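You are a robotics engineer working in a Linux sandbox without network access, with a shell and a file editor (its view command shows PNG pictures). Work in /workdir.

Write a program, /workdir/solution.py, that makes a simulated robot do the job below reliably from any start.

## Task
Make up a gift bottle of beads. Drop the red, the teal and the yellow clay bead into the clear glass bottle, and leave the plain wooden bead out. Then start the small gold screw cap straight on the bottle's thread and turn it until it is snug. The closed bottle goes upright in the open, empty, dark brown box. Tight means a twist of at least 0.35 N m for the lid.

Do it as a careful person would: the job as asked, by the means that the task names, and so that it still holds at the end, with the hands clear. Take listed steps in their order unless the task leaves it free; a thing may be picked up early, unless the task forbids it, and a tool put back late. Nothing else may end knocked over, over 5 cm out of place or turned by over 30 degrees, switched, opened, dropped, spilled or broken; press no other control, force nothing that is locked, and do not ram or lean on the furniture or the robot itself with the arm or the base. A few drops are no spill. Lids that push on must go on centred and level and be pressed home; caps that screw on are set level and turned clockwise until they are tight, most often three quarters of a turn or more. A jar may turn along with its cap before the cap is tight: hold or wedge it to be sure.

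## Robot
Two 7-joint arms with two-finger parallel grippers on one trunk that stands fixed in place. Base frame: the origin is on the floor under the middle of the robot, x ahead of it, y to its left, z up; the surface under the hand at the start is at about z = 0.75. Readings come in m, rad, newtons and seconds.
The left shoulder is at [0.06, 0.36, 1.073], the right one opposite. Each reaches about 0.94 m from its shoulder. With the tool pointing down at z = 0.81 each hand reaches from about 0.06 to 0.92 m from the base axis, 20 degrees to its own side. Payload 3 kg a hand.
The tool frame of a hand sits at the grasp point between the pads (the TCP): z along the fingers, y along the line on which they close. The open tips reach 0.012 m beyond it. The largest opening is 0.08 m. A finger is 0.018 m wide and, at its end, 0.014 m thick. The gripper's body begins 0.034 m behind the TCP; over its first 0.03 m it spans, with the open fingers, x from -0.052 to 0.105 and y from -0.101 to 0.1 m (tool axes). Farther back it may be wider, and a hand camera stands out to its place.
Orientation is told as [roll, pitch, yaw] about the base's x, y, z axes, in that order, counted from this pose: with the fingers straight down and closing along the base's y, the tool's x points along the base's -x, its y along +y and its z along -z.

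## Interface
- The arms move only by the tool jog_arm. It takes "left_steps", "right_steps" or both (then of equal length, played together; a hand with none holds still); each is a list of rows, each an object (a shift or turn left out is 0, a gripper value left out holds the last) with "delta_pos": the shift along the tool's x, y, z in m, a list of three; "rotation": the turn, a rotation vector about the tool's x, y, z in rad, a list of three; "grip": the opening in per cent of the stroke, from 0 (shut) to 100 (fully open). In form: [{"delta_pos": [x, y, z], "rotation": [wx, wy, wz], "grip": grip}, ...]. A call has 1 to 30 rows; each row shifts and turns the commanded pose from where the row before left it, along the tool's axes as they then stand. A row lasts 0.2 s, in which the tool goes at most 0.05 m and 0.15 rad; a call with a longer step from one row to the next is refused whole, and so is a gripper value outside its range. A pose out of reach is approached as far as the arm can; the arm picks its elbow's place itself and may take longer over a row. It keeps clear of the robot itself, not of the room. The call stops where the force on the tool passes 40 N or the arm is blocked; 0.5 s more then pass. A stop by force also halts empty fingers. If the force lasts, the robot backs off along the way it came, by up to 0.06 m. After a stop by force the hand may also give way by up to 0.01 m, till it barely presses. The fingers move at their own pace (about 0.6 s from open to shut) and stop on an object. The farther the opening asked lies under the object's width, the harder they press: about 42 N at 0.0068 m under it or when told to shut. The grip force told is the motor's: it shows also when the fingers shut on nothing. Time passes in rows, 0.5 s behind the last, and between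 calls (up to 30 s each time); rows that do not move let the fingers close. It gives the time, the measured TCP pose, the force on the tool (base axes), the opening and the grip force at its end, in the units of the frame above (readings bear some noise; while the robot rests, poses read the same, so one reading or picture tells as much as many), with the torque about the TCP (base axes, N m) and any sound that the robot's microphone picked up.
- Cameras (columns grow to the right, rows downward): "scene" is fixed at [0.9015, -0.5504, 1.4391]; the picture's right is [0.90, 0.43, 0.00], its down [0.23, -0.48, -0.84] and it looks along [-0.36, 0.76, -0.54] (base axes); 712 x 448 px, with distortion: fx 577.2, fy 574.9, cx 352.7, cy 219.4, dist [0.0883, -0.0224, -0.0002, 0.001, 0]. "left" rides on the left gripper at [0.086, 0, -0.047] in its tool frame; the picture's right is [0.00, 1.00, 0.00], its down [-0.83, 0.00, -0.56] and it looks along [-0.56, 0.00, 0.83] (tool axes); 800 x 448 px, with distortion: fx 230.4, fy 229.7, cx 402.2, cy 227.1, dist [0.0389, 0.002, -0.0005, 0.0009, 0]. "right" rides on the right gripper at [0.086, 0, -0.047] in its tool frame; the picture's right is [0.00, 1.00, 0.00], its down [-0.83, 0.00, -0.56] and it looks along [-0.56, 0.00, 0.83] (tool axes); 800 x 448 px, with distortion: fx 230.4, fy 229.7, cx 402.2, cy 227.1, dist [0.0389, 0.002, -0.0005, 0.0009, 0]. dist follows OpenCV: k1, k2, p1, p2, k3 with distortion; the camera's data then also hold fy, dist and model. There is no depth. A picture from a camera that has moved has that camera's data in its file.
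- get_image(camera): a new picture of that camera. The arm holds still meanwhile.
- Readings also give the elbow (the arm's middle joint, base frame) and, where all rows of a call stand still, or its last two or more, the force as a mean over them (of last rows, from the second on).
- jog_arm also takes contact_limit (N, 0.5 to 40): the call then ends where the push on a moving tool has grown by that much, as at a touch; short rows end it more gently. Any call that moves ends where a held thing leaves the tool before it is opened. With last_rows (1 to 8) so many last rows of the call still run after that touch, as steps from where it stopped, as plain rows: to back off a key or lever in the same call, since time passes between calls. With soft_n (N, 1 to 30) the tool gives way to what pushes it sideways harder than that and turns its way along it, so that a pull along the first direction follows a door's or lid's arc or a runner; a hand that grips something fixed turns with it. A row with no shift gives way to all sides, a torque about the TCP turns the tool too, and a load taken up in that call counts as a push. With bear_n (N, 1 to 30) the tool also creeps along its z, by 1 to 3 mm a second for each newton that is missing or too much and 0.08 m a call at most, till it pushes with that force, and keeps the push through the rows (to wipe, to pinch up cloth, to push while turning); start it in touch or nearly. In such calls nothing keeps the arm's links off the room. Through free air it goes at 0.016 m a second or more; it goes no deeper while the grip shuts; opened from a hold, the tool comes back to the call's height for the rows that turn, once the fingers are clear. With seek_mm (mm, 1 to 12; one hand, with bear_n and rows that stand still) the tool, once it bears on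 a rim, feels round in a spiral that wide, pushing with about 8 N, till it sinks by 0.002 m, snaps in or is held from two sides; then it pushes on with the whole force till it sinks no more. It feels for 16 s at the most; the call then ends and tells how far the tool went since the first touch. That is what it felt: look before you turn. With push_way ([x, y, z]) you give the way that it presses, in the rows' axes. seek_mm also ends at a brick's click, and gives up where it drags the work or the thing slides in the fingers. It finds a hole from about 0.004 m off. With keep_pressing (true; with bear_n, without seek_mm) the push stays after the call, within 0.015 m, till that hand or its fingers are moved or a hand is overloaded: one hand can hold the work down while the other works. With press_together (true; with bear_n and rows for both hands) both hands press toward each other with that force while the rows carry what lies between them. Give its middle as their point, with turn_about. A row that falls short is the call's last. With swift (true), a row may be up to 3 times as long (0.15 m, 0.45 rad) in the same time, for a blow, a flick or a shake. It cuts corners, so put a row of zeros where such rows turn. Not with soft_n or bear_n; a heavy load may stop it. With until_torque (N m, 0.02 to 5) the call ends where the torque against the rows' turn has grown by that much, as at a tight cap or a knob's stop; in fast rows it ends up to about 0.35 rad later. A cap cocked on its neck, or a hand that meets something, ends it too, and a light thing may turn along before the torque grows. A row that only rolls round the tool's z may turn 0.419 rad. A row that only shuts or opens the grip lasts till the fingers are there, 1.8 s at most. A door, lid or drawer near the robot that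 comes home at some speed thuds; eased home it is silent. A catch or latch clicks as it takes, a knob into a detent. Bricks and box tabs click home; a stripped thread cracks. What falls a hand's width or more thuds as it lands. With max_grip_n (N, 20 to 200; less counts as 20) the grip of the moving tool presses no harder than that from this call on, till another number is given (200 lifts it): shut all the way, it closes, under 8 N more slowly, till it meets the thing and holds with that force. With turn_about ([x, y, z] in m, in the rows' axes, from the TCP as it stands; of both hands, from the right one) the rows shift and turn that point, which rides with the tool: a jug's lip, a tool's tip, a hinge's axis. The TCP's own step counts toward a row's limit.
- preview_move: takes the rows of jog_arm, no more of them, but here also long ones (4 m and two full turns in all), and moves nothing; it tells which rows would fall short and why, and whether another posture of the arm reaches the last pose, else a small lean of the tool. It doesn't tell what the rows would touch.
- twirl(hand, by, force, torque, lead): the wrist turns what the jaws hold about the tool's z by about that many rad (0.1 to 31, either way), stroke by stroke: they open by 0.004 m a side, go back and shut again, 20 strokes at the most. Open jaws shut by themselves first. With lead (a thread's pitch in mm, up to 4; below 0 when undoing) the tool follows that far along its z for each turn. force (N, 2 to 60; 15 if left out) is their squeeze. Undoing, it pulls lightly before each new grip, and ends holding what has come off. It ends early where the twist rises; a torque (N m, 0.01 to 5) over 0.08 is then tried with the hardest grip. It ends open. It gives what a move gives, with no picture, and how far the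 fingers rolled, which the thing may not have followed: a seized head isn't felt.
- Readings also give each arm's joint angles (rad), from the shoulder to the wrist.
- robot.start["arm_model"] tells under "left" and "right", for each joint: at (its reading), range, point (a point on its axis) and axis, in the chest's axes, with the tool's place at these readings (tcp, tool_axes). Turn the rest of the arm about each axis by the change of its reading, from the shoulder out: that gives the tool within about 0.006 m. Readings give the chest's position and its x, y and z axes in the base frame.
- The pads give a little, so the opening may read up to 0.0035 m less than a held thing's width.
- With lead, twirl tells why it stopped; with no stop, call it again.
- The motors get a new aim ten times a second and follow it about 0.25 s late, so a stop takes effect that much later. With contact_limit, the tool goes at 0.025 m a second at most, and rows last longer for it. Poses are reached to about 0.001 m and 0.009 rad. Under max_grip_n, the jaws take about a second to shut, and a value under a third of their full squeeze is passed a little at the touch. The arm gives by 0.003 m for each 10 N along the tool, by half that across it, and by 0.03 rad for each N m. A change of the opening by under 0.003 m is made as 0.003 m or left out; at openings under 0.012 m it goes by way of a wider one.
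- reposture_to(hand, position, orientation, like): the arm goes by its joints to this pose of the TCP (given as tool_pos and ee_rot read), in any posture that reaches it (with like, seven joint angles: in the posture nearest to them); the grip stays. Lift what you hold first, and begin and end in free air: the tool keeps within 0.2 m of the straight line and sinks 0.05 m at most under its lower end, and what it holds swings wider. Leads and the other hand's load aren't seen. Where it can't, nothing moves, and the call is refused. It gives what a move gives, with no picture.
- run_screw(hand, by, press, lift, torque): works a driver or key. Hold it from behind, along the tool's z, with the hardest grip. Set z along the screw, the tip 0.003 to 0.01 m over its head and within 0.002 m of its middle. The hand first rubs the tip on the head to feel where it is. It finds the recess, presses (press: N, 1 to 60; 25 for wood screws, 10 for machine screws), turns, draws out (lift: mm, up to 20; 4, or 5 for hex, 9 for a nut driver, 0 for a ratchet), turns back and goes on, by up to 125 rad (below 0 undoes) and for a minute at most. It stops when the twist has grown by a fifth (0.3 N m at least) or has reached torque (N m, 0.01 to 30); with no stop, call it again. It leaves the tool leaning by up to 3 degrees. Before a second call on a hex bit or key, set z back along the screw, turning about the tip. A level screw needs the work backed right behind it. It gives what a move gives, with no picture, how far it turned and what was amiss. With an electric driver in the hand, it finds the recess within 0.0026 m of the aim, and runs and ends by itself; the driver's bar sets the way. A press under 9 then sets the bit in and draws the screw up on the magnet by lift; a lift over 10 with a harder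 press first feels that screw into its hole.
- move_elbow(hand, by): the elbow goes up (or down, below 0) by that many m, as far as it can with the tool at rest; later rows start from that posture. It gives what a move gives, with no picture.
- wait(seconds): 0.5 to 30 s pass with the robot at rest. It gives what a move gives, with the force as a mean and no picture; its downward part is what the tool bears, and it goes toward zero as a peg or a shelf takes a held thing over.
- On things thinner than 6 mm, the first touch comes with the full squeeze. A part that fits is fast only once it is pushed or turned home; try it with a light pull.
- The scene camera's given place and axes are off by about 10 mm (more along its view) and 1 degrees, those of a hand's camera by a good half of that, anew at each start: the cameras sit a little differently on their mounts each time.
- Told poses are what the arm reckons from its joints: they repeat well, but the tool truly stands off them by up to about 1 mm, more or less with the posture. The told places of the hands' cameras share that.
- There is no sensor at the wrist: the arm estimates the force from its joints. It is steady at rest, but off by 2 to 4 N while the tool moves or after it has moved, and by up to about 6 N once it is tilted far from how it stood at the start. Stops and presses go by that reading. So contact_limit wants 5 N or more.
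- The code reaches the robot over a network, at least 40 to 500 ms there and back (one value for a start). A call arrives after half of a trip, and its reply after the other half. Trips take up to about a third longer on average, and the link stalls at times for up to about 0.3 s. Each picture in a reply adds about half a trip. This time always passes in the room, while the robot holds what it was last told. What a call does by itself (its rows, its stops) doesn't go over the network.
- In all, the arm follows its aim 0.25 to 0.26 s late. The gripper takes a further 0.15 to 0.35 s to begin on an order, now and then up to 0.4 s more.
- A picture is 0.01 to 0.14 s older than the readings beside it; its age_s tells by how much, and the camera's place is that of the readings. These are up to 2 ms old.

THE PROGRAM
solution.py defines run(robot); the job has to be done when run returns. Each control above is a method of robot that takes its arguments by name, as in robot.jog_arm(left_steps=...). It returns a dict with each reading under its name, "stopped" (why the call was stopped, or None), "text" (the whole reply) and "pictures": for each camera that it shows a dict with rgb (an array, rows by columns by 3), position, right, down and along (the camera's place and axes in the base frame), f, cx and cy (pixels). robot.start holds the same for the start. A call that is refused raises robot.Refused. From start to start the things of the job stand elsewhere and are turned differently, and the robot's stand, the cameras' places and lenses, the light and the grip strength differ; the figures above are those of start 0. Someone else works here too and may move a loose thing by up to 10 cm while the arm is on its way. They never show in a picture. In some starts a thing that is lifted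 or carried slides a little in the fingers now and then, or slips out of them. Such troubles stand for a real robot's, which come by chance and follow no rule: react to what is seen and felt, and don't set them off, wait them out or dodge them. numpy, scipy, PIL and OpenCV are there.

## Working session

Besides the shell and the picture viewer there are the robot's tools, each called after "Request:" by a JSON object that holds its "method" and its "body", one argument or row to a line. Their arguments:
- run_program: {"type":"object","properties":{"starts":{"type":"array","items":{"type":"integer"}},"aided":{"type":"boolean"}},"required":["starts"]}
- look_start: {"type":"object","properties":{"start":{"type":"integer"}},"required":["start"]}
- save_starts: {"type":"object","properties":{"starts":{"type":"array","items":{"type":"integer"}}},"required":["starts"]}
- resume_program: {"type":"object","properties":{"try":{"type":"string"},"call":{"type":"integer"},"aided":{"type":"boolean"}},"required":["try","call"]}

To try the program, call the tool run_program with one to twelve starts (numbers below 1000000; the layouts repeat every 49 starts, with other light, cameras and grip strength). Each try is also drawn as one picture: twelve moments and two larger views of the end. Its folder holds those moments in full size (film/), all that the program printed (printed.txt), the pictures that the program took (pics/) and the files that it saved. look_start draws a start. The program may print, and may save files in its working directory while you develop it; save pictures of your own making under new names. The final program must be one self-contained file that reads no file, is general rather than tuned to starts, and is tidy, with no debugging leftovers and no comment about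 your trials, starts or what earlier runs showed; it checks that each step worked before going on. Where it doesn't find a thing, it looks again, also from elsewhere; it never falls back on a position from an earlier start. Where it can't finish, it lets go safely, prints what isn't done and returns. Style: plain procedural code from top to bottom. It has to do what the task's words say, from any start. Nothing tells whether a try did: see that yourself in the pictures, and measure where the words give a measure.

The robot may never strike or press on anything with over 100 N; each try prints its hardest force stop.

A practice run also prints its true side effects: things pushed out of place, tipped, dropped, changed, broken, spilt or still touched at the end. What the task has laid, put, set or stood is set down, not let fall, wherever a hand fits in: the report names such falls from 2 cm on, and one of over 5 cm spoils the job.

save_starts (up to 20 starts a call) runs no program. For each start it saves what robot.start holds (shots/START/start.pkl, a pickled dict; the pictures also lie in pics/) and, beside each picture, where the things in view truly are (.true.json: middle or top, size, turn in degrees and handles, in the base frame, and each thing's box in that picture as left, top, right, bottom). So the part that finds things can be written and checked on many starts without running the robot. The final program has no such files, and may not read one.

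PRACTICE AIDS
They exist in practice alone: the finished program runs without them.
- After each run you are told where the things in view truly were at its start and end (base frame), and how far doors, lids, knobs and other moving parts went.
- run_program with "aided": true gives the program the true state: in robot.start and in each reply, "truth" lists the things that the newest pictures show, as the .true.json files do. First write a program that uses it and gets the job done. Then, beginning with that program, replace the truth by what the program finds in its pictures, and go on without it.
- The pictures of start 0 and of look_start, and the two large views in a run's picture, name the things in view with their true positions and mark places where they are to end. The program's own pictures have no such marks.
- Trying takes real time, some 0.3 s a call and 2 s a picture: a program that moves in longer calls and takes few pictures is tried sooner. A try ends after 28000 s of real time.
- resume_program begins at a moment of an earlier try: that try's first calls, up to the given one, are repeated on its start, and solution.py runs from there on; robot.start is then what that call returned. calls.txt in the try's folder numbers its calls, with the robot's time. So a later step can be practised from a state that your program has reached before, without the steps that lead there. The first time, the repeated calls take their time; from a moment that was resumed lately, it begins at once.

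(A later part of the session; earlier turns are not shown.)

```bash
cd /workdir; sed -n 1,480p dev/src.py
```

```text
"""Drop three clay beads into a glass bottle, screw its cap on and stand it in the gift box.

A pose is (x, y, z, yaw, lean): with a lean of 0 the fingers point straight down, and a lean tips
them toward the heading given by yaw, about the line on which they close.
"""
import warnings
import pickle  #D

import cv2
import numpy as np
from scipy.optimize import least_squares
from scipy.spatial.transform import Rotation

TABLE = 0.75
HOVER = 0.93                  # at this height of the TCP a hand passes over the bottle
FULL_STRETCH = 0.717          # from shoulder to wrist, with the elbow all but straight
SIDE = {"left": 1, "right": -1}
DOWN = np.diag([-1.0, 1.0, -1.0])
ZONE = (np.array([0.5, -0.66]), np.array([0.9, 0.6]))      # where things are looked for
CELL = 0.002
SURVEY = [(0.56, 0.32, 1.06, 0), (0.60, 0.22, 0.98, 0.9), (0.62, 0.10, 0.98, -0.9),
          (0.60, 0.0, 1.06, 0), (0.70, 0.14, 1.06, 0)]     # left hand; mirrored for the right

# Colours are log(R/G) and log(B/G) less those of the table, each with its tolerance.
BEADS = {"red bead": (0.69, 0.55, 0.25, 0.2), "teal bead": (-0.83, 0.58, 0.3, 0.2),
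         "yellow bead": (-0.2, -0.24, 0.1, 0.22)}
GOLD = (-0.05, 0.0, 0.16, 0.3)
DARK_GOLD = (0.05, -0.05, 0.25, 0.35)
PALE_GOLD = (-0.11, 0.1, 0.08, 0.22)
BROWN = (0.1, 0.25, 0.2, 0.2)
GLASS = (-0.12, 0.4, 0.3, 0.3)
# The least match that counts as a sighting.
SURE = {"bottle": 0.34, "closed bottle": 0.62, "fallen bottle": 0.88, "cap": 0.48,
        "upturned cap": 0.78, "cap on edge": 0.6, "box": 0.3, **dict.fromkeys(BEADS, 0.7)}
UPSET = {"bottle": ["fallen bottle"], "closed bottle": ["fallen bottle"],
         "cap": ["upturned cap", "cap on edge"]}

# Half length, half width, corner radius and height of each thing.
SHAPE = {"bottle": (0, 0, 0.033, 0.128), "closed bottle": (0, 0, 0.033, 0.132),
         "fallen bottle": (0.035, 0, 0.033, 0.066), "cap": (0, 0, 0.02, 0.016),
         "upturned cap": (0, 0, 0.02, 0.016), "cap on edge": (0.008, 0.02, 0, 0.04),
         "box": (0.05, 0.0375, 0, 0.03), **dict.fromkeys(BEADS, (0, 0, 0.0105, 0.016))}
# Height of the TCP over the table, opening on the way in, width held and squeeze.
GRASP = {"bottle": (0.122, 0.066, 0.035, 200), "closed bottle": (0.124, 0.066, 0.0385, 200),
         "fallen bottle": (0.036, 0.08, 0.065, 200), "cap": (0.0155, 0.06, 0.0385, 200),
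         "upturned cap": (0.0155, 0.06, 0.0385, 200), "cap on edge": (0.022, 0.06, 0.0385, 200),
         **dict.fromkeys(BEADS, (0.0145, 0.036, 0.018, 20))}
RING = 0.1108                 # height of the gold ring round the bottle's neck
RIM = TABLE + 0.128
LOW_LIFT = 0.016              # clears the bare table
HIGH_LIFT = 0.044             # clears small things and the box's rim
TWIST, TIGHT = 0.58, 0.45     # aimed at and accepted, in N m: well over 0.35, as readings are rough
LEAST_TURN = 2.5              # a cap that sits straight turns farther than this before it is tight
CAP_LEAN = 0.25               # a deep grip on the cap is made aslant, so that the pads don't catch
TRIES = 10                    # for each step of the job

state = {}                    # the newest readings
last_yaw = {"left": 0.0, "right": 0.0}
mount = {"left": np.zeros(6), "right": np.zeros(6)}        # how each camera sits off its place
place = {}                    # name: (x, y, yaw) of the things that stand on the table
held = {}                     # hand: (name, the pose at which it was gripped)
table = {}                    # its front edge, and the distance of each cell from other things
LOG = []  #D
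def note(*a):  #D
    print("%4.0f #%d" % (state["time_s"], state["call"]), *[np.round(x, 4).tolist() if isinstance(x, (np.ndarray, float, list)) else str(x)[:110] for x in a], file=open("notes.txt", "a"))  #D
RESUME = None  #D
class Recorder:  #D
    def __init__(self, robot):  #D
        self.robot, self.Refused = robot, robot.Refused  #D
        self.old = pickle.load(open("/workdir/runs/%s/replies.pkl" % RESUME[0], "rb"))[:RESUME[1] + 1] if RESUME else []  #D
        self.start = self.old[0][1] if RESUME else robot.start  #D
        self.replies = [("start", self.start)]  #D
    def __getattr__(self, name):  #D
        def call(**k):  #D
            if len(self.replies) < len(self.old):  #D
                kind, reply = self.old[len(self.replies)]  #D
                assert kind == name, (len(self.replies), kind, name)  #D
            else: reply = getattr(self.robot, name)(**k)  #D
            self.replies.append((name, reply))  #D
            state["call"] = len(self.replies) - 1  #D
            return reply  #D
        return call  #D
def true_of(name):  #D
    ts = state.get("truth") or []  #D
    key = {"bottle": "gift bottle", "cap": "lid", "box": "kraft gift box"}.get(name.replace(" on edge", "").split()[-1], "clay bead")  #D
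    ts = [t for t in ts if t["name"] == key]  #D
    if not ts or name not in place: return ""  #D
    t = min(ts, key=lambda t: np.linalg.norm(t["centre"][:2] - place[name][:2]))  #D
    return "err " + str(((place[name][:2] - t["centre"][:2]) * 1e3).round(1).tolist())  #D


# ---------------------------------------------------------------- moving

def heading(angle):
    return np.array([np.cos(angle), np.sin(angle)])


def wrap(angle):
    return (angle + np.pi) % (2 * np.pi) - np.pi


def tool_axes(yaw, lean):
    return Rotation.from_euler("yz", [-lean, yaw]).as_matrix() @ DOWN


def measured_axes(hand):
    return Rotation.from_euler("xyz", state[hand + "_ee_rot"]).as_matrix() @ DOWN


def pose(hand):
    """The measured pose, with the yaw counted on through whole turns."""
    axes = measured_axes(hand)
    yaw = last_yaw[hand] + wrap(np.arctan2(-axes[0, 1], axes[1, 1]) - last_yaw[hand])
    lean = np.arctan2(axes[:2, 2] @ heading(yaw), -axes[2, 2])
    return np.r_[state[hand + "_tool_pos"], yaw, lean]


def at_height(goal, z):
    return np.r_[goal[:2], z, goal[3:]]


def jog(robot, hand, rows, **options):
    """Plays the rows; tells whether they ran to their end."""
    state.update(robot.jog_arm(**{hand + "_steps": rows}, **options))
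    if state["stopped"] and not options: note("STOP", hand, state["stopped"])  #D
    if hand in held and not holds(hand, held[hand][0]):
        name = held.pop(hand)[0]
        note("LOST", name, pose(hand))  #D
        place[name] = np.r_[pose(hand)[:2], 0]
    return not state["stopped"]


def move(robot, hand, goal, pace=0.04, **options):
    """Goes straight to the goal, by at most pace in a row; tells whether nothing stopped it."""
    start, axes = pose(hand), measured_axes(hand)
    way = goal - start
    roll = Rotation.from_matrix(axes @ tool_axes(*start[3:]).T).as_rotvec()
    turn = np.hypot(*way[3:]) + np.linalg.norm(roll)
    count = int(np.ceil(max(np.linalg.norm(way[:3]) / pace, turn / 0.14, 1)))
    for first in range(0, count, 30):
        shares = np.arange(first + 1, min(first + 30, count) + 1) / count
        rows = []
        for share in shares:
            after = (Rotation.from_rotvec(roll * (1 - share)).as_matrix()
                     @ tool_axes(*(start + way * share)[3:]))
            rows.append({"delta_pos": (axes.T @ way[:3] / count).tolist(),
                         "rotation": Rotation.from_matrix(axes.T @ after).as_rotvec().tolist()})
            axes = after
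        last_yaw[hand] = start[3] + way[3] * shares.mean()
        if not jog(robot, hand, rows, **options):
            return False
    return True


def reach(robot, hand, goal, pace=0.04):
    """Moves through free air and takes up what is left of the way; tells whether it got there."""
    for _ in range(3):
        if np.all(np.abs(goal - pose(hand)) < [0.0005, 0.0005, 0.0008, 0.01, 0.01]):
            break
        if not move(robot, hand, goal, pace):
            return False
    if not np.all(np.abs(goal - pose(hand)) < [0.003, 0.003, 0.003, 0.04, 0.04]): note("SHORT", hand, goal, pose(hand), state[hand + "_joint angles"])  #D
    return np.all(np.abs(goal - pose(hand)) < [0.003, 0.003, 0.003, 0.04, 0.04])


def travel(robot, hand, goal, pace=0.04):
    """Rises clear of the things on the table, then goes to the goal by a way within reach."""
    here = pose(hand)
    if here[2] < HOVER - 0.005 and not move(robot, hand, at_height(here, HOVER), pace):
        return False
    way = np.linspace(pose(hand), goal, 13)[1:-1]
    if max(stretch(hand, step) for step in way) > FULL_STRETCH:
        nearer = shoulder(hand)[:2] + 0.65 * heading(bearing(hand, way[5]))
        note("DETOUR", hand, pose(hand), goal)  #D
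        move(robot, hand, np.r_[nearer, way[5][2:]], pace)
    return reach(robot, hand, goal, pace)


def feel(robot, hand, goal, limit=8):
    """Moves slowly and stops at a touch; tells how far short of the goal the hand is."""
    move(robot, hand, goal, pace=0.006, contact_limit=limit)
    return np.linalg.norm(goal[:3] - pose(hand)[:3])


def park(robot, hand):
    goal = np.array([0.45, 0.4 * SIDE[hand], 1.1, 0, 0])
    if hand not in held and np.linalg.norm(goal - pose(hand)) > 0.05:
        travel(robot, hand, goal)


def other(hand):
    return "right" if hand == "left" else "left"


def open_to(robot, hand, gap):
    held.pop(hand, None)
    if abs(state[hand + "_finger_gap"] - gap) > 0.002:
        jog(robot, hand, [{"grip": gap / 0.0008}, {}])


def shut(robot, hand, squeeze=200):
    jog(robot, hand, [{"grip": 0}, {}, {}], max_grip_n=squeeze)


def holds(hand, name):
    return abs(state[hand + "_finger_gap"] - GRASP[name][2]) < 0.0055


# ---------------------------------------------------------------- seeing

def set_mount(view, offset):
    view["eye"] = view["told eye"] + view["told axes"] @ offset[:3]
    view["axes"] = view["told axes"] @ Rotation.from_rotvec(offset[3:]).as_matrix()


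def project(view, points):
    lens = view["lens"]
    seen = (points - view["eye"]) @ view["axes"]
    depth = np.maximum(seen[..., 2], 1e-3)
    x, y = np.clip(seen[..., 0] / depth, -4, 4), np.clip(seen[..., 1] / depth, -4, 4)
    k1, k2, p1, p2, k3 = lens["dist"]
    r2 = np.minimum(x * x + y * y, 5.0)
    gain = 1 + r2 * (k1 + r2 * (k2 + r2 * k3))
    column = (x * gain + 2 * p1 * x * y + p2 * (r2 + 2 * x * x)) * lens["f"] + lens["cx"]
    row = (y * gain + p1 * (r2 + 2 * y * y) + 2 * p2 * x * y) * lens["fy"] + lens["cy"]
    return np.stack([column, row], -1).astype(np.float32)


def sample(view, points):
    """Brightness and colour at a grid of points; NaN where they aren't seen."""
    return cv2.remap(view["tone"], project(view, points), None, cv2.INTER_LINEAR,
                     borderValue=(np.nan,) * 3)


def blank(view, points):
    """Blanks out the part of the picture that a convex body with these corners covers."""
    mask = np.zeros(view["tone"].shape[:2], np.uint8)
    cv2.fillConvexPoly(mask, cv2.convexHull(project(view, points).astype(np.int32)), 1)
    view["tone"][mask > 0] = np.nan


def blank_bottle(view, xy, foot):
    blank(view, np.vstack([np.r_[xy, foot + z] + radius * spokes(16)
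                           for z, radius in ((0, 0.036), (0.092, 0.036), (0.134, 0.023))]))


def plane(low, high, step, z):
    x, y = np.meshgrid(np.arange(low[0], high[0], step), np.arange(low[1], high[1], step),
                       indexing="ij")
    return np.dstack([x, y, np.full_like(x, z)])


def patch(centre, size, step, z):
    return plane(centre[:2] - size, centre[:2] + size + step / 2, step, z)


def spokes(count):
    return np.c_[heading(np.arange(count) * 2 * np.pi / count).T, np.zeros(count)]


def steepness(view, points):
    ray = view["eye"] - points
    return ray[..., 2] / np.linalg.norm(ray, axis=-1)


def take_view(robot, hand):
    """A picture from that hand, without the hand itself, in tones relative to the table's."""
    reply = robot.get_image(camera=hand)  #D
    state["truth"] = reply.get("truth")  #D
    picture = reply["pictures"][hand]  #D
    #F picture = robot.get_image(camera=hand)["pictures"][hand]
    red, green, blue = cv2.split(np.log(picture["rgb"].astype(np.float32) + 8))
    view = {"hand": hand, "lens": picture, "tone": np.dstack([green, red - green, blue - green]),
            "told eye": np.array(picture["position"]),
            "told axes": np.array([picture["right"], picture["down"], picture["along"]]).T}
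    set_mount(view, mount[hand])
    profile = ((-0.006, 0.018), (0.022, 0.018), (-0.004, -0.034), (0.04, -0.02))
    finger = np.array([(x, y + state[hand + "_finger_gap"] / 2, z)
                       for x in (-0.013, 0.013) for y, z in profile])
    body = np.array([(0.03, y, z) for y in (-0.1, 0, 0.1) for z in (-0.027, -0.06)])
    for part in (finger, finger * [1, -1, 1], body):
        blank(view, pose(hand)[:3] + part @ measured_axes(hand).T)
    grid = plane((0.56, -0.6), (max(0.77, view["eye"][0] + 0.12), 0.6), 0.004, TABLE)
    view["tone"] -= np.nanmedian(sample(view, grid)[steepness(view, grid) > 0.45], 0)
    if hand in held and state["truth"]: note("held", held[hand][0], min([(np.linalg.norm(t["centre"] - pose(hand)[:3]), ((t["centre"] - pose(hand)[:3]) @ measured_axes(hand) * 1e3).round(1).tolist(), t["tilt"]) for t in state["truth"] if t["name"] in ("lid", "clay bead", "gift bottle") and t["name"][-3:] == {"cap": "lid"}.get(held[hand][0][-3:], held[hand][0][-3:])] or [(0, "unseen")])[1:])  #D
    LOG.append(dict({k: x for k, x in view.items() if k != "tone"}, truth=state["truth"], pose=pose(hand), gap=state[hand + "_finger_gap"], place=dict(place), held=dict(held), mount=mount[hand], t=state["time_s"]))  #D
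    return view


def likeness(tone, colour):
    red, blue = (tone[..., 1] - colour[0]) / colour[2], (tone[..., 2] - colour[1]) / colour[3]
    return np.nan_to_num(np.exp(-(red ** 2 + blue ** 2) ** 2))


def ring_mean(image, inner, outer, step):
    """The mean over a ring round each cell."""
    size = int(outer / step) + 1
    radius = np.hypot(*np.mgrid[-size:size + 1, -size:size + 1]) * step
    kernel = ((radius >= inner) & (radius <= outer)).astype(np.float32)
    return cv2.filter2D(image, -1, kernel / kernel.sum(), borderType=cv2.BORDER_REPLICATE)


def peak(view, grid, score):
    score = np.where(steepness(view, grid) > 0.5, score, 0)
    index = np.unravel_index(score.argmax(), score.shape)
    return grid[index], float(score[index])


def contrast(view, points, way):
    return np.nan_to_num(sample(view, points + way) - sample(view, points - way))


def find_bead(view, low, high, colour):
    """A round spot of the bead's colour, with none of that colour round it."""
    grid = plane(low - 0.022, high + 0.022, 0.001, TABLE + 0.008)
    tone = sample(view, grid)
    like = likeness(tone, colour)
    glare = (tone[..., 0] > 0.15) & (tone[..., 1] < -0.15)        # sunlight bleaches one side
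    like = np.maximum(like, glare * np.minimum(ring_mean(like, 0, 0.012, 0.001) / 0.1, 1))
    score = (ring_mean(like, 0, 0.008, 0.001)
             - 2 * ring_mean(like + np.isnan(tone[..., 0]), 0.017, 0.022, 0.001))
    point, score = peak(view, grid[22:-22, 22:-22], score[22:-22, 22:-22])
    weight = like * (np.linalg.norm(grid - point, axis=2) < 0.022) + 1e-12
    return np.r_[np.average(grid.reshape(-1, 3), 0, weight.ravel()), 0], score


def ring_match(view, grid, count):
    score, to_blue = 0, np.float32([[1, 0], [0, 0], [1, 1]])
    for way in spokes(count):
        inner, ring, outer = [sample(view, grid + radius * way) @ to_blue
                              for radius in (0.0145, 0.0185, 0.0225)]
        match = np.tanh((np.minimum(inner, outer) - ring) / [0.12, 0.06]).mean(-1)
        score = score + np.nan_to_num(np.maximum(match, -0.15))
    return score / count


def find_bottle(view, low, high):
    """The gold ring at the neck: a thin circle with less blue than the glass beside it."""
    grid = plane(low, high, 0.002, TABLE + RING)
    grid = patch(peak(view, grid, ring_match(view, grid, 20))[0], 0.003, 0.0002, TABLE + RING)
    point, score = peak(view, grid, cv2.GaussianBlur(ring_match(view, grid, 60), (0, 0), 2))
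    return np.r_[point, 0], score


def hollow_match(view, grid, count):
    return np.mean([np.tanh(contrast(view, grid + 0.017 * way, 0.0017 * way)[..., 0] / 0.2)
                    for way in spokes(count)], 0)


def find_upturned_cap(view, low, high):
    """A bright rim round a dark gold hollow."""
    grid = plane(low, high, 0.0015, TABLE + 0.0155)
    gold = ring_mean(likeness(sample(view, grid), DARK_GOLD), 0, 0.021, 0.0015)
    point, _ = peak(view, grid, gold * hollow_match(view, grid, 16))
    grid = patch(point, 0.002, 0.00025, point[2])
    point, score = peak(view, grid, hollow_match(view, grid, 48))
    return np.r_[point, 0], score


def cap_match(view, grid, count, width):
    """The cap's top is less red than its own wall and the table."""
    score = 0
    for way in spokes(count):
        step = contrast(view, grid + 0.0195 * way, width * way)
        score = (score + 0.6 * np.tanh(step[..., 1] / 0.04)
                 + 0.4 * np.tanh(np.hypot(step[..., 0], step[..., 2]) / 0.15))
    return score / count


def find_disc(view, grid, outline):
    """An even gold disc among the cells where the outline matches."""
    tone = sample(view, grid)
    gold = ring_mean(likeness(tone, GOLD), 0, 0.015, 0.002)
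    tone = np.nan_to_num(tone) * np.float32([0.5, 1, 1])
    uneven = (ring_mean(tone ** 2, 0, 0.015, 0.002) - ring_mean(tone, 0, 0.015, 0.002) ** 2).sum(2)
    point, score = peak(view, grid, outline * gold * np.exp(-uneven / 0.12 ** 2))
    grid = patch(point, 0.004, 0.00025, point[2])
    point, _ = peak(view, grid, cv2.GaussianBlur(cap_match(view, grid, 48, 0.0018), (0, 0), 2))
    return np.r_[point, 0], score


def find_cap(view, low, high):
    grid = plane(low, high, 0.002, TABLE + 0.0138)
    found, score = find_disc(view, grid, cap_match(view, grid, 20, 0.003))
    hollow = hollow_match(view, patch(found, 0.002, 0.0005, TABLE + 0.0155), 24).max()
    return found, score * (hollow < SURE["upturned cap"])


def find_closed_bottle(view, low, high):
    """The cap's disc, with an edge all round and glass below it."""
    grid = plane(low, high, 0.002, TABLE + 0.13)
    glass = ring_mean(likeness(sample(view, grid - [0, 0, 0.07]), GLASS), 0, 0.03, 0.002)
    steps = np.array([contrast(view, grid + 0.0195 * way, 0.003 * way) for way in spokes(20)])
    edge = np.tanh(np.linalg.norm(steps / [0.2, 0.05, 0.2], axis=-1)).mean(0)
    return find_disc(view, grid, edge ** 3 * np.minimum(glass / 0.4, 1))


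def box_match(view, grid, yaw, width):
    """The rim is darker within than without; the outline is bluer within than the table."""
    score = 0
    for wall in range(4):
        way = np.r_[heading(yaw + wall * np.pi / 2), 0]
        out, half = SHAPE["box"][wall % 2], SHAPE["box"][1 - wall % 2]
        facing = (view["eye"] - grid.mean((0, 1))) @ way > out
        for along in np.linspace(-0.85, 0.85, 6) * half:
            points = grid + out * way + along * np.cross([0, 0, 1], way)
            rim = contrast(view, points - facing * 0.002 * way, width * way)[..., 0]
            outline = contrast(view, points - [0, 0, facing * 0.029], width * way)[..., 2]
            score = score + np.tanh(rim / 0.6) - np.tanh(outline / 0.3)
    return score / 48


def fit_outline(view, match, point, yaw, stages):
    for size, step, turn, count, width in stages:
        grid = patch(point, size, step, point[2])
        fits = [(*peak(view, grid, match(view, grid, angle, width)), angle)
                for angle in yaw + np.linspace(-turn, turn, count)]
        point, score, yaw = max(fits, key=lambda fit: fit[1])
    return np.r_[point, yaw], score


def find_box(view, low, high):
    grid = plane(low, high, 0.003, TABLE + 0.029)
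    tone = sample(view, grid)
    dark = likeness(tone, BROWN) * (tone[..., 0] < -0.25)
    point, share = peak(view, grid, ring_mean(dark, 0, 0.036, 0.003))
    found, score = fit_outline(view, box_match, point, 0, [
        (0.027, 0.003, np.pi / 2, 19, 0.005), (0.005, 0.0005, 0.12, 9, 0.003),
        (0.0015, 0.00025, 0.03, 7, 0.0025)])
    return found, share * score


def glass_match(view, grid, yaw, width):
    """The outline of a bottle that lies with its foot toward yaw is bluer within than without."""
    foot, side = np.r_[heading(yaw), 0], np.r_[heading(yaw + np.pi / 2), 0]
    ray = view["eye"] - grid.mean((0, 1))
    wider = np.hypot(1, ray @ side / ray[2])
    score = 0
    for along, across, angle in ((0.064, 0.008, 0), (0.064, 0.024, 0), (0.05, 0.033, 1.57),
                                 (0.015, 0.033, 1.57), (-0.018, 0.033, 1.57),
                                 (-0.031, 0.029, 2.2), (-0.04, 0.022, 2.2)):
        for axes in (np.array([foot, side]), np.array([foot, -side])):
            points = grid + [along, across * wider] @ axes
            step = contrast(view, points, width * heading(angle) @ axes)
            score = score - np.tanh(step[..., 2] / 0.15)
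    return score / 14


def band_match(view, grid, yaw, width):
    """The wall of a cap on edge, with its axis along yaw, is less red than what shows beside it."""
    axis, side = np.r_[heading(yaw), 0], np.r_[heading(yaw + np.pi / 2), 0]
    ray = view["eye"] - grid.mean((0, 1))
    band = [grid + 0.0195 * (np.sin(angle) * side + [0, 0, np.cos(angle)])
            for angle in np.arctan2(ray @ side, ray[2]) / 2 + np.linspace(-0.9, 0.9, 7)]
    steps = np.array([[contrast(view, points + 0.008 * way, width * way)[..., 1] for points in band]
                      for way in (axis, -axis)])
    gold = np.mean([likeness(sample(view, points), PALE_GOLD) for points in band], 0)
    return gold * np.tanh(steps / 0.06).mean(1).min(0)


def fit_patches(view, grid, like, radius, match, stages):
    """Tries an outline on the three best patches of a colour, where no other thing was seen."""
    shares, fits = ring_mean(like * (room_at(grid) > 0), 0, radius, 0.003), []
    for _ in range(3):
        point, share = peak(view, grid, shares)
        shares[np.linalg.norm(grid - point, axis=2) < 0.08] = 0
        found, score = fit_outline(view, match, point, 0, stages)
        fits.append((found, min(2 * share, 1) * score))
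    return max(fits, key=lambda fit: fit[1])


def find_fallen_bottle(view, low, high):
    grid = plane(low, high, 0.003, TABLE + 0.033)
    tone = sample(view, grid)
    glass = likeness(tone, GLASS) * (tone[..., 0] > -0.5)
    return fit_patches(view, grid, glass, 0.028, glass_match, [
        (0.036, 0.003, np.pi, 37, 0.007), (0.006, 0.001, 0.12, 9, 0.004)])


def find_cap_on_edge(view, low, high):
```

```bash
cd /workdir; sed -n 480,930p dev/src.py
```

```text
def find_cap_on_edge(view, low, high):
    grid = plane(low, high, 0.003, TABLE + 0.0195)
    gold = likeness(sample(view, grid + [0, 0, 0.016]), PALE_GOLD)
    gold *= grid[..., 0] > table["edge"] + 0.025
    return fit_patches(view, grid, gold, 0.008, band_match, [
        (0.02, 0.002, np.pi / 2, 13, 0.004), (0.004, 0.0005, 0.2, 9, 0.003)])


def find(view, name, near=None, size=0.14):
    """The best match for that thing, as (x, y, z, yaw), and how good it is."""
    low, high = ZONE if near is None else (near[:2] - size, near[:2] + size)
    if name in BEADS:
        return find_bead(view, low, high, BEADS[name])
    finders = {"bottle": find_bottle, "closed bottle": find_closed_bottle,
               "fallen bottle": find_fallen_bottle, "cap": find_cap,
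               "upturned cap": find_upturned_cap, "cap on edge": find_cap_on_edge, "box": find_box}
    return finders[name](view, low, high)


def spot(view, name):
    """Looks for a thing at its known place, then round about; notes where it is."""
    for size, least in ((0.016, 0.8 * SURE[name]), (0.14, SURE[name])):
        found, score = find(view, name, place[name], size)
        if score > least:
            moved = np.linalg.norm(found[:2] - place[name][:2])  #D
            place[name] = found[[0, 1, 3]]
            note("see", name, place[name], "s %.2f d %.1f" % (score, moved * 1e3), true_of(name))  #D
            return True
    note("MISS", name, "%.2f" % score)  #D
    return False


def survey_views(robot, hand, shift=0.0):
    park(robot, other(hand))
    open_to(robot, hand, 0.08)
    for x, y, z, yaw in SURVEY:
        if travel(robot, hand, np.array([x + shift, y * SIDE[hand], z, yaw * SIDE[hand], 0])):
            yield take_view(robot, hand)


def agreeing(views, name):
    """The largest group of sightings at one place, each as (view, ray in the camera, find)."""
    sightings = [(view, *find(view, name)) for view in views]
    sightings = [one for one in sightings if one[2] > SURE[name]]
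    groups = [[one for one in sightings if np.linalg.norm(one[1][:2] - found[:2]) < 0.03]
              for _, found, _ in sightings]
    group = max(groups, key=lambda group: sum(one[2] for one in group), default=[])
    return [(view, (found[:3] - view["eye"]) @ view["axes"], found) for view, found, _ in group]


def landing(view, ray, found):
    """Where a sighting's ray meets the thing's height, and the weight that this deserves."""
    way = view["axes"] @ ray
    length = np.linalg.norm(way)
    point = view["eye"] + way * (found[2] - view["eye"][2]) / way[2]
    return point[:2], (way[2] / length) ** 2 / (0.002 * length)


def position(track):
    points, weights = map(np.array, zip(*[landing(*one) for one in track]))
    return np.r_[np.average(points, 0, weights ** 2), track[weights.argmax()][2][3]]


def mount_misfit(offsets, views, tracks):
    for view in views:
        set_mount(view, offsets[:6] if view["hand"] == "left" else offsets[6:])
    misfit = [offsets / np.tile([0.005] * 3 + [0.01] * 3, 2)]
    for track in tracks.values():
        means = []
        for hand in SIDE:
            landings = [landing(*one) for one in track if one[0]["hand"] == hand]
            if landings:
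                points, weights = map(np.array, zip(*landings))
                means.append(np.average(points, 0, weights ** 2))
                misfit.append(((points - means[-1]) * weights[:, None]).ravel())
        if len(means) == 2:
            misfit.append((means[0] - means[1]) / 0.0013)
    return np.concatenate(misfit)


def map_table(views):
    """Finds the table's front edge and whatever lies on it besides the things of the job."""
    grid = plane(ZONE[0] - 0.06, ZONE[1] + 0.06, CELL, TABLE + 0.006)
    layers = []
    for view in views:
        if "bottle" in place:
            blank_bottle(view, place["bottle"][:2], TABLE)
        layers.append(np.where(steepness(view, grid)[..., None] > 0.5, sample(view, grid), np.nan))
    tone = np.nanmedian(layers, 0)
    floor = np.nanmedian(tone[:80, :, 1], 1) > 0.1
    table["edge"] = grid[np.flatnonzero(floor).max(initial=0), 0, 0]
    tone = np.nan_to_num(tone).astype(np.float32)
    tone[grid[..., 0] < table["edge"] + 0.012] = 0
    ground = (cv2.medianBlur(np.clip(128 + 100 * tone, 0, 255).astype(np.uint8), 61) - 128.0) / 100
    change = cv2.GaussianBlur(tone, (0, 0), 1) - ground
    busy = np.linalg.norm(change / [0.4, 0.07, 0.08], axis=2) > 1.3
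    for name in place:
        busy &= distance_to(name, grid) > (0.02 if name in ("box", "cap") else 0.01)
    busy = cv2.morphologyEx(busy.astype(np.uint8), cv2.MORPH_OPEN, np.ones((5, 5), np.uint8))
    table["room"] = cv2.distanceTransform(1 - busy, cv2.DIST_L2, 5) * CELL
    cv2.imwrite("map.png", np.vstack([np.clip(128 + 150 * tone, 0, 255), np.dstack([np.clip(table["room"] * 4000, 0, 255)] * 3)]).astype("u1"))  #D


def survey(robot):
    """Finds all things, and how the cameras sit from how their pictures agree on them."""
    views = []
    for shift in (0.0, 0.05):
        for hand in SIDE:
            views += survey_views(robot, hand, shift)
        tracks = {name: agreeing(views, name) for name in ("bottle", "cap", "box", *BEADS)}
        offsets = least_squares(mount_misfit, np.r_[mount["left"], mount["right"]], loss="soft_l1",
                                x_scale=0.005, args=(views, tracks)).x
        mount.update(left=offsets[:6], right=offsets[6:])
        misfit = mount_misfit(offsets, views, tracks)  #D
        note("survey", {n[:4]: len(t) for n, t in tracks.items()}, (offsets * 1e3).round(1), "rms %.2f" % misfit.std())  #D
        for view in views:
            set_mount(view, mount[view["hand"]])
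        if all(len(track) > 1 for track in tracks.values()):
            break
    place.update({name: position(track) for name, track in tracks.items() if track})
    map_table(views)
    note("edge", float(table["edge"]))  #D


def search(robot, name):
    """Looks over the whole table for a thing; tells its name, or what it is called if upset."""
    place.pop(name, None)
    views = []
    for shift, least in ((0.0, 2), (0.05, 1)):
        for hand in SIDE:
            views += survey_views(robot, hand, shift)
        tracks = {form: agreeing(views, form) for form in (name, *UPSET.get(name, []))}
        form = max(tracks, key=lambda form: len(tracks[form]))
        if len(tracks[form]) >= least:
            place[form] = position(tracks[form])
            note("found", form, place[form], [len(t) for t in tracks.values()], true_of(form))  #D
            return form
    raise RuntimeError(f"the {name} is nowhere to be seen")


# ---------------------------------------------------------------- planning

def shoulder(hand):
    return np.array([0.06, 0.36 * SIDE[hand], 1.073])


def distance_from(hand, xy):
    return np.linalg.norm(xy[..., :2] - shoulder(hand)[:2], axis=-1)


def bearing(hand, xy):
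    return np.arctan2(xy[1] - shoulder(hand)[1], xy[0] - shoulder(hand)[0])


def stretch(hand, goal):
    """How far the wrist is from the shoulder."""
    fingers = tool_axes(*goal[3:])[:, 2]
    flange = goal[:3] - 0.21 * fingers - shoulder(hand)
    return np.hypot(flange @ fingers, np.linalg.norm(np.cross(flange, fingers)) - 0.088)


def in_reach(hand, goal):
    """Whether arm and last joint allow a pose; the arm stretches fully only at the utmost lean."""
    length = np.interp(abs(goal[4]), (0.55, 0.65), (0.7, FULL_STRETCH))
    turn = (bearing(hand, goal) - goal[3]) * SIDE[hand]
    return stretch(hand, goal) < length and -1.8 < turn < 3.35


def distance_to(name, points):
    """How far points lie beside a thing on the table."""
    along, offset = heading(place[name][2]), points[..., :2] - place[name][:2]
    beyond = np.abs(offset @ np.array([along, [-along[1], along[0]]]).T) - SHAPE[name][:2]
    return np.linalg.norm(np.maximum(beyond, 0), axis=-1) - SHAPE[name][2]


def room_at(points):
    cells = np.round((points[..., :2] - (ZONE[0] - 0.06)) / CELL).astype(int)
    cells = np.clip(cells, 0, np.array(table["room"].shape) - 1)
    return table["room"][cells[..., 0], cells[..., 1]]


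def hand_points(gap, yaw, lean):
    """Points on the fingers, the gripper's body and the wrist, from the TCP in the base's axes."""
    fingers = [(x, side * (gap / 2 + y), z) for side in (1, -1) for x in (-0.009, 0.009)
               for y, z in ((0, 0.012), (0.014, 0.012), (0.017, 0), (0.024, -0.017))]
    body = [(x, y, z) for x in np.linspace(-0.052, 0.105, 9) for y in np.linspace(-0.1, 0.1, 11)
            for z in (-0.034, -0.09)]
    wrist = [point + [0, 0, z] for point in 0.052 * spokes(8) for z in (-0.13, -0.17, -0.21, -0.25)]
    return np.array(fingers + body + wrist) @ tool_axes(yaw, lean).T


def crowding(points, ignore):
    """0 where the points keep well clear of all things, 1 or more where they touch one."""
    height = points[..., 2] - TABLE
    gaps = [(np.maximum(room_at(points), height - 0.008), 0.015, 1),
            (np.maximum(table["edge"] + 0.39 - points[..., 0], height - 0.25), 0.02, 2)]
    for name in place.keys() - set(ignore):
        gap = np.maximum(distance_to(name, points), height - SHAPE[name][3])
        gaps.append((gap, 0.025, 6) if "bottle" in name else (gap, 0.015, 2))
    return sum(weight * np.maximum(1 - gap.min(-1) / margin, 0) ** 2
               for gap, margin, weight in gaps)


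def poses_over(hand, xy, z, least_lean=0):
    """For each yaw, the pose at that point which leans least and is still in reach."""
    for turn in np.arange(-4, 9.1, 0.25) * np.pi / 8:
        yaw = bearing(hand, xy) - SIDE[hand] * turn
        for lean in np.arange(least_lean, 0.66, 0.05) * np.sign(np.cos(turn)):
            goal = np.array([xy[0], xy[1], z + 0.005 * abs(lean), yaw, lean])
            if in_reach(hand, goal) and in_reach(hand, at_height(goal, HOVER)):
                yield goal
                break


def grasp_cost(hand, goal, name):
    points = goal[:3] + hand_points(GRASP[name][1], *goal[3:])
    too_low = max(TABLE + 0.012 - points[16:, 2].min(), 0)
    return (crowding(points, [name]) + 2000 * too_low + 3 * abs(goal[4])
            + 0.08 * abs(goal[3] - bearing(hand, goal)) + 2 * distance_from(hand, goal))


def plan_grasp(name, hands=tuple(SIDE)):
    choices = [(hand, goal) for hand in hands
               for goal in poses_over(hand, place[name], TABLE + GRASP[name][0])]
    if not choices:
        raise RuntimeError(f"the {name} is out of reach")
    return min(choices, key=lambda choice: grasp_cost(*choice, name))


def level_pose(hand, xy, z, way):
    """A hand that lies level with its camera up, the fingers pointing that way."""
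    return np.r_[xy[:2], z, way + np.pi * SIDE[hand], 0.03 - np.pi / 2]


def plan_hold(hand, xy, ignore=("bottle", "cap", *BEADS)):
    """The level pose round a bottle's body that has most room on its way in, and its crowding."""
    choices = []
    for swing in (0.8, 0.68, 0.92, 0.55, 1.05):
        way = bearing(hand, xy) - swing * SIDE[hand]
        goal = level_pose(hand, xy[:2] - 0.002 * heading(way), TABLE + 0.0535, way)
        points = goal[:3] + hand_points(0.08, *goal[3:])
        points = np.vstack([points, points + np.r_[0.03 * heading(goal[3]), 0]])
        choices.append((crowding(points, ignore), goal))
        if choices[-1][0] == 0:
            break
    return min(choices, key=lambda choice: choice[0])


def free_ground(name, points):
    """How much room that thing would have round it at each of these points."""
    gaps = [room_at(points)] + [distance_to(rest, points) for rest in place if rest != name]
    return np.min(gaps, 0) - SHAPE[name][2]


def way_is_free(name, xy):
    return free_ground(name, np.linspace(place[name][:2], xy[:2], 60)).min() > 0.004


def spot_cost(name, xy):
    """How poor a place is for the bottle or the cap: too far for a hand, or too crowded."""
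    distance = max(distance_from(hand, xy) for hand in (SIDE if name == "bottle" else ["left"]))
    cost = (max(distance - 0.755, 0) / 0.015) ** 2
    for rest in (["cap", *BEADS] if name == "bottle" else ["bottle"]):
        if rest in place:
            wanted = 0.135 if rest in BEADS else 0.16
            cost += (max(wanted - np.linalg.norm(place[rest][:2] - xy), 0) / 0.025) ** 2
    return cost + (2 * plan_hold("right", xy)[0] if name == "bottle" else 0)


def free_spots(name, hands):
    """Places for that thing which these hands reach, with a cost for tight room or a near edge."""
    low, high = (table["edge"] + 0.055, -0.22), (table["edge"] + 0.25, 0.125)
    points = plane(low, high, 0.015, 0)[..., :2].reshape(-1, 2)
    return [(xy, 20 * max(0.03 - room, 0) + 5 * max(table["edge"] + 0.15 - xy[0], 0))
            for xy, room in zip(points, free_ground(name, points))
            if room > 0.012 and all(distance_from(hand, xy) < 0.755 for hand in hands)]


def cheapest(choices):
    if not choices:
        raise RuntimeError("there is no room left on the table")
    return min(choices, key=lambda choice: choice[0])[1]


def better_spot(name):
    """A free place that is clearly better than the one where the thing stands, or None."""
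    staying = spot_cost(name, place[name][:2]) - 1
    if staying <= 0:
        return None
    return cheapest([(staying, None)] + [
        (cost + spot_cost(name, xy) + 0.5 * np.linalg.norm(xy - place[name][:2])
         + 0.6 * (not way_is_free(name, xy)), xy) for xy, cost in free_spots(name, ["left"])])


# ---------------------------------------------------------------- handling

def look_from(robot, hand, goal, name):
    """Looks for a thing from above its place, then from higher up and from the sides."""
    for ahead, up in ((0, 0), (0, 0.08), (-0.08, 0.08), (0.06, 0.08)):
        above = at_height(goal, HOVER + up) + np.r_[ahead * heading(goal[3]), 0, 0, 0]
        if up == 0 or in_reach(hand, above):
            travel(robot, hand, above)
            if spot(take_view(robot, hand), name):
                return True
    return False


def still_there(robot, hand, name):
    """A last look at a thing from where the hand stands."""
    before = place[name]
    seen = spot(take_view(robot, hand), name)
    return seen and np.linalg.norm(place[name][:2] - before[:2]) < 0.006


def come_over(robot, hand, goal, name):
    """Brings an empty hand over a thing; tells whether the thing is where it was thought to be."""
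    park(robot, other(hand))
    open_to(robot, hand, GRASP.get(name, (0, 0.08))[1])
    before = place[name]
    if not look_from(robot, hand, goal, name):
        recover(robot, name)
        return False
    return np.linalg.norm(place[name][:2] - before[:2]) < 0.008


def grasp(robot, hand, goal, name):
    """Comes down on a thing and grips it; where that fails, opens and goes up again."""
    if reach(robot, hand, at_height(goal, HOVER)) and feel(robot, hand, goal) < 0.004:
        shut(robot, hand, GRASP[name][3])
        note("grasp", name, hand, goal, "gap", state[hand + "_finger_gap"], "F", state[hand + "_grasp_force"])  #D
        if holds(hand, name):
            held[hand] = (name, goal)
            return True
    note("GRASP FAILED", name, pose(hand), state["stopped"])  #D
    release(robot, hand, GRASP[name][1])
    return False


def release(robot, hand, gap):
    open_to(robot, hand, gap)
    here = pose(hand)
    move(robot, hand, at_height(here, max(here[2], HOVER)), pace=0.02)


def rock(robot, hand):
    """Tilts the hand to either side while it presses down."""
    rows = [{"rotation": [0.025 * way, 0, 0]} for way in (0, 1, -1, -1, 1) for _ in range(4)]
    jog(robot, hand, rows, bear_n=15, push_way=(-measured_axes(hand)[2]).tolist())


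def let_go(robot, hand, name):
    """Leaves a thing standing; one that has caught on a finger and rises with it is rocked free."""
    here = pose(hand)
    for attempt in range(TRIES):
        open_to(robot, hand, GRASP[name][2] + 0.013)
        if attempt:
            rock(robot, hand)
        for _ in range(3):
            if reach(robot, hand, at_height(here, here[2] + 0.026), pace=0.01):
                break
        shut(robot, hand, 20)
        if not holds(hand, name):
            release(robot, hand, GRASP[name][1])
            return
        note("CLINGS", name, pose(hand), state[hand + "_finger_gap"])  #D
        feel(robot, hand, at_height(here, here[2] - 0.002), limit=12)
    raise RuntimeError(f"the {name} is caught on a finger")


def set_down(robot, hand, goal, name):
    """Lowers what the hand holds till it stands, and lets go."""
    if hand in held:
        feel(robot, hand, at_height(goal, goal[2] - 0.003), limit=6)
        note("set down", goal, pose(hand), state["stopped"])  #D
        let_go(robot, hand, name)
    else:
        release(robot, hand, GRASP[name][1])


def put_back(robot, hand):
    """Returns what a hand still holds to where it was taken, and leaves the hand open and clear."""
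    if hand not in held:
        release(robot, hand, max(state[hand + "_finger_gap"], 0.052))
        return
    name, taken = held[hand]
    height = HOVER if taken[2] < RIM - 0.05 else max(pose(hand)[2], taken[2] + HIGH_LIFT)
    move(robot, hand, at_height(pose(hand), height), pace=0.015)
    reach(robot, hand, at_height(taken, height), pace=0.015)
    set_down(robot, hand, taken, name)


def leave_bottle(robot, hand):
    """Opens a hand if it lies level, draws it back and sets it upright again."""
    here = pose(hand)
    if here[4] < -1:
        open_to(robot, hand, 0.08)
        back = here + np.r_[0.035 * heading(here[3]), 0.003, 0, 0]
        move(robot, hand, back, pace=0.01)
        move(robot, hand, at_height(back + np.r_[0.06 * heading(here[3]), 0, 0, 0], 1.0), pace=0.03)
        park(robot, hand)


def make_room(robot, name):
    """Moves the bottle or the cap to where both can be worked on, if it doesn't stand there."""
    for _ in range(TRIES):
        xy = better_spot(name)
        if xy is None:
            return
        hand, goal = plan_grasp(name)
        if not come_over(robot, hand, goal, name):
            continue
        goal[:2] = place[name][:2]
        there = np.r_[xy, goal[2:]]
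        lift = goal[2] + (LOW_LIFT if way_is_free(name, xy) else HIGH_LIFT)
        note("shift", name, "to", xy, "lift", lift - goal[2])  #D
        if not grasp(robot, hand, goal, name):
            continue
        if move(robot, hand, at_height(goal, lift), pace=0.01):
            reach(robot, hand, at_height(there, lift), pace=0.015)
        there[:2] = place[name][:2] = pose(hand)[:2]
        set_down(robot, hand, there, name)
        come_over(robot, hand, there, name)


# ---------------------------------------------------------------- mishaps

def take_upset(robot, hand, goal, name):
    park(robot, other(hand))
    open_to(robot, hand, GRASP[name][1])
    return travel(robot, hand, at_height(goal, HOVER)) and grasp(robot, hand, goal, name)


def tip_over(robot, form):
    """Takes a thing that lies on its round side, and tips the hand to set it on a flat one."""
    name = "bottle" if form == "fallen bottle" else "cap"
    turns, shifts = ((0, 2, -2), [0]) if name == "bottle" else (range(-2, 3), (0, 0.005, -0.005))
    middle, yaw, z = place[form][:2], place[form][2], TABLE + GRASP[form][0]
    choices = [(hand, np.r_[middle + shift * heading(yaw), z, yaw + turn * np.pi, 0])
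               for hand in SIDE for turn in turns for shift in shifts]
    choices = [(grasp_cost(*choice, form), choice) for choice in choices if in_reach(*choice)]
    if not choices:
        raise RuntimeError(f"the {name} has rolled out of reach")
    hand, goal = cheapest(choices)
    if not take_upset(robot, hand, goal, form):
        return
    del place[form]
    xy = cheapest([(cost + spot_cost(name, xy) + 5 * plan_hold(hand, xy, [])[0], xy)
                   for xy, cost in free_spots(name, SIDE)])
    goal = plan_hold(hand, xy, [])[1]
    if name == "cap":                     # past its tipping point, it falls flat by itself
        goal[[2, 4]] = TABLE + 0.02, -0.7
```

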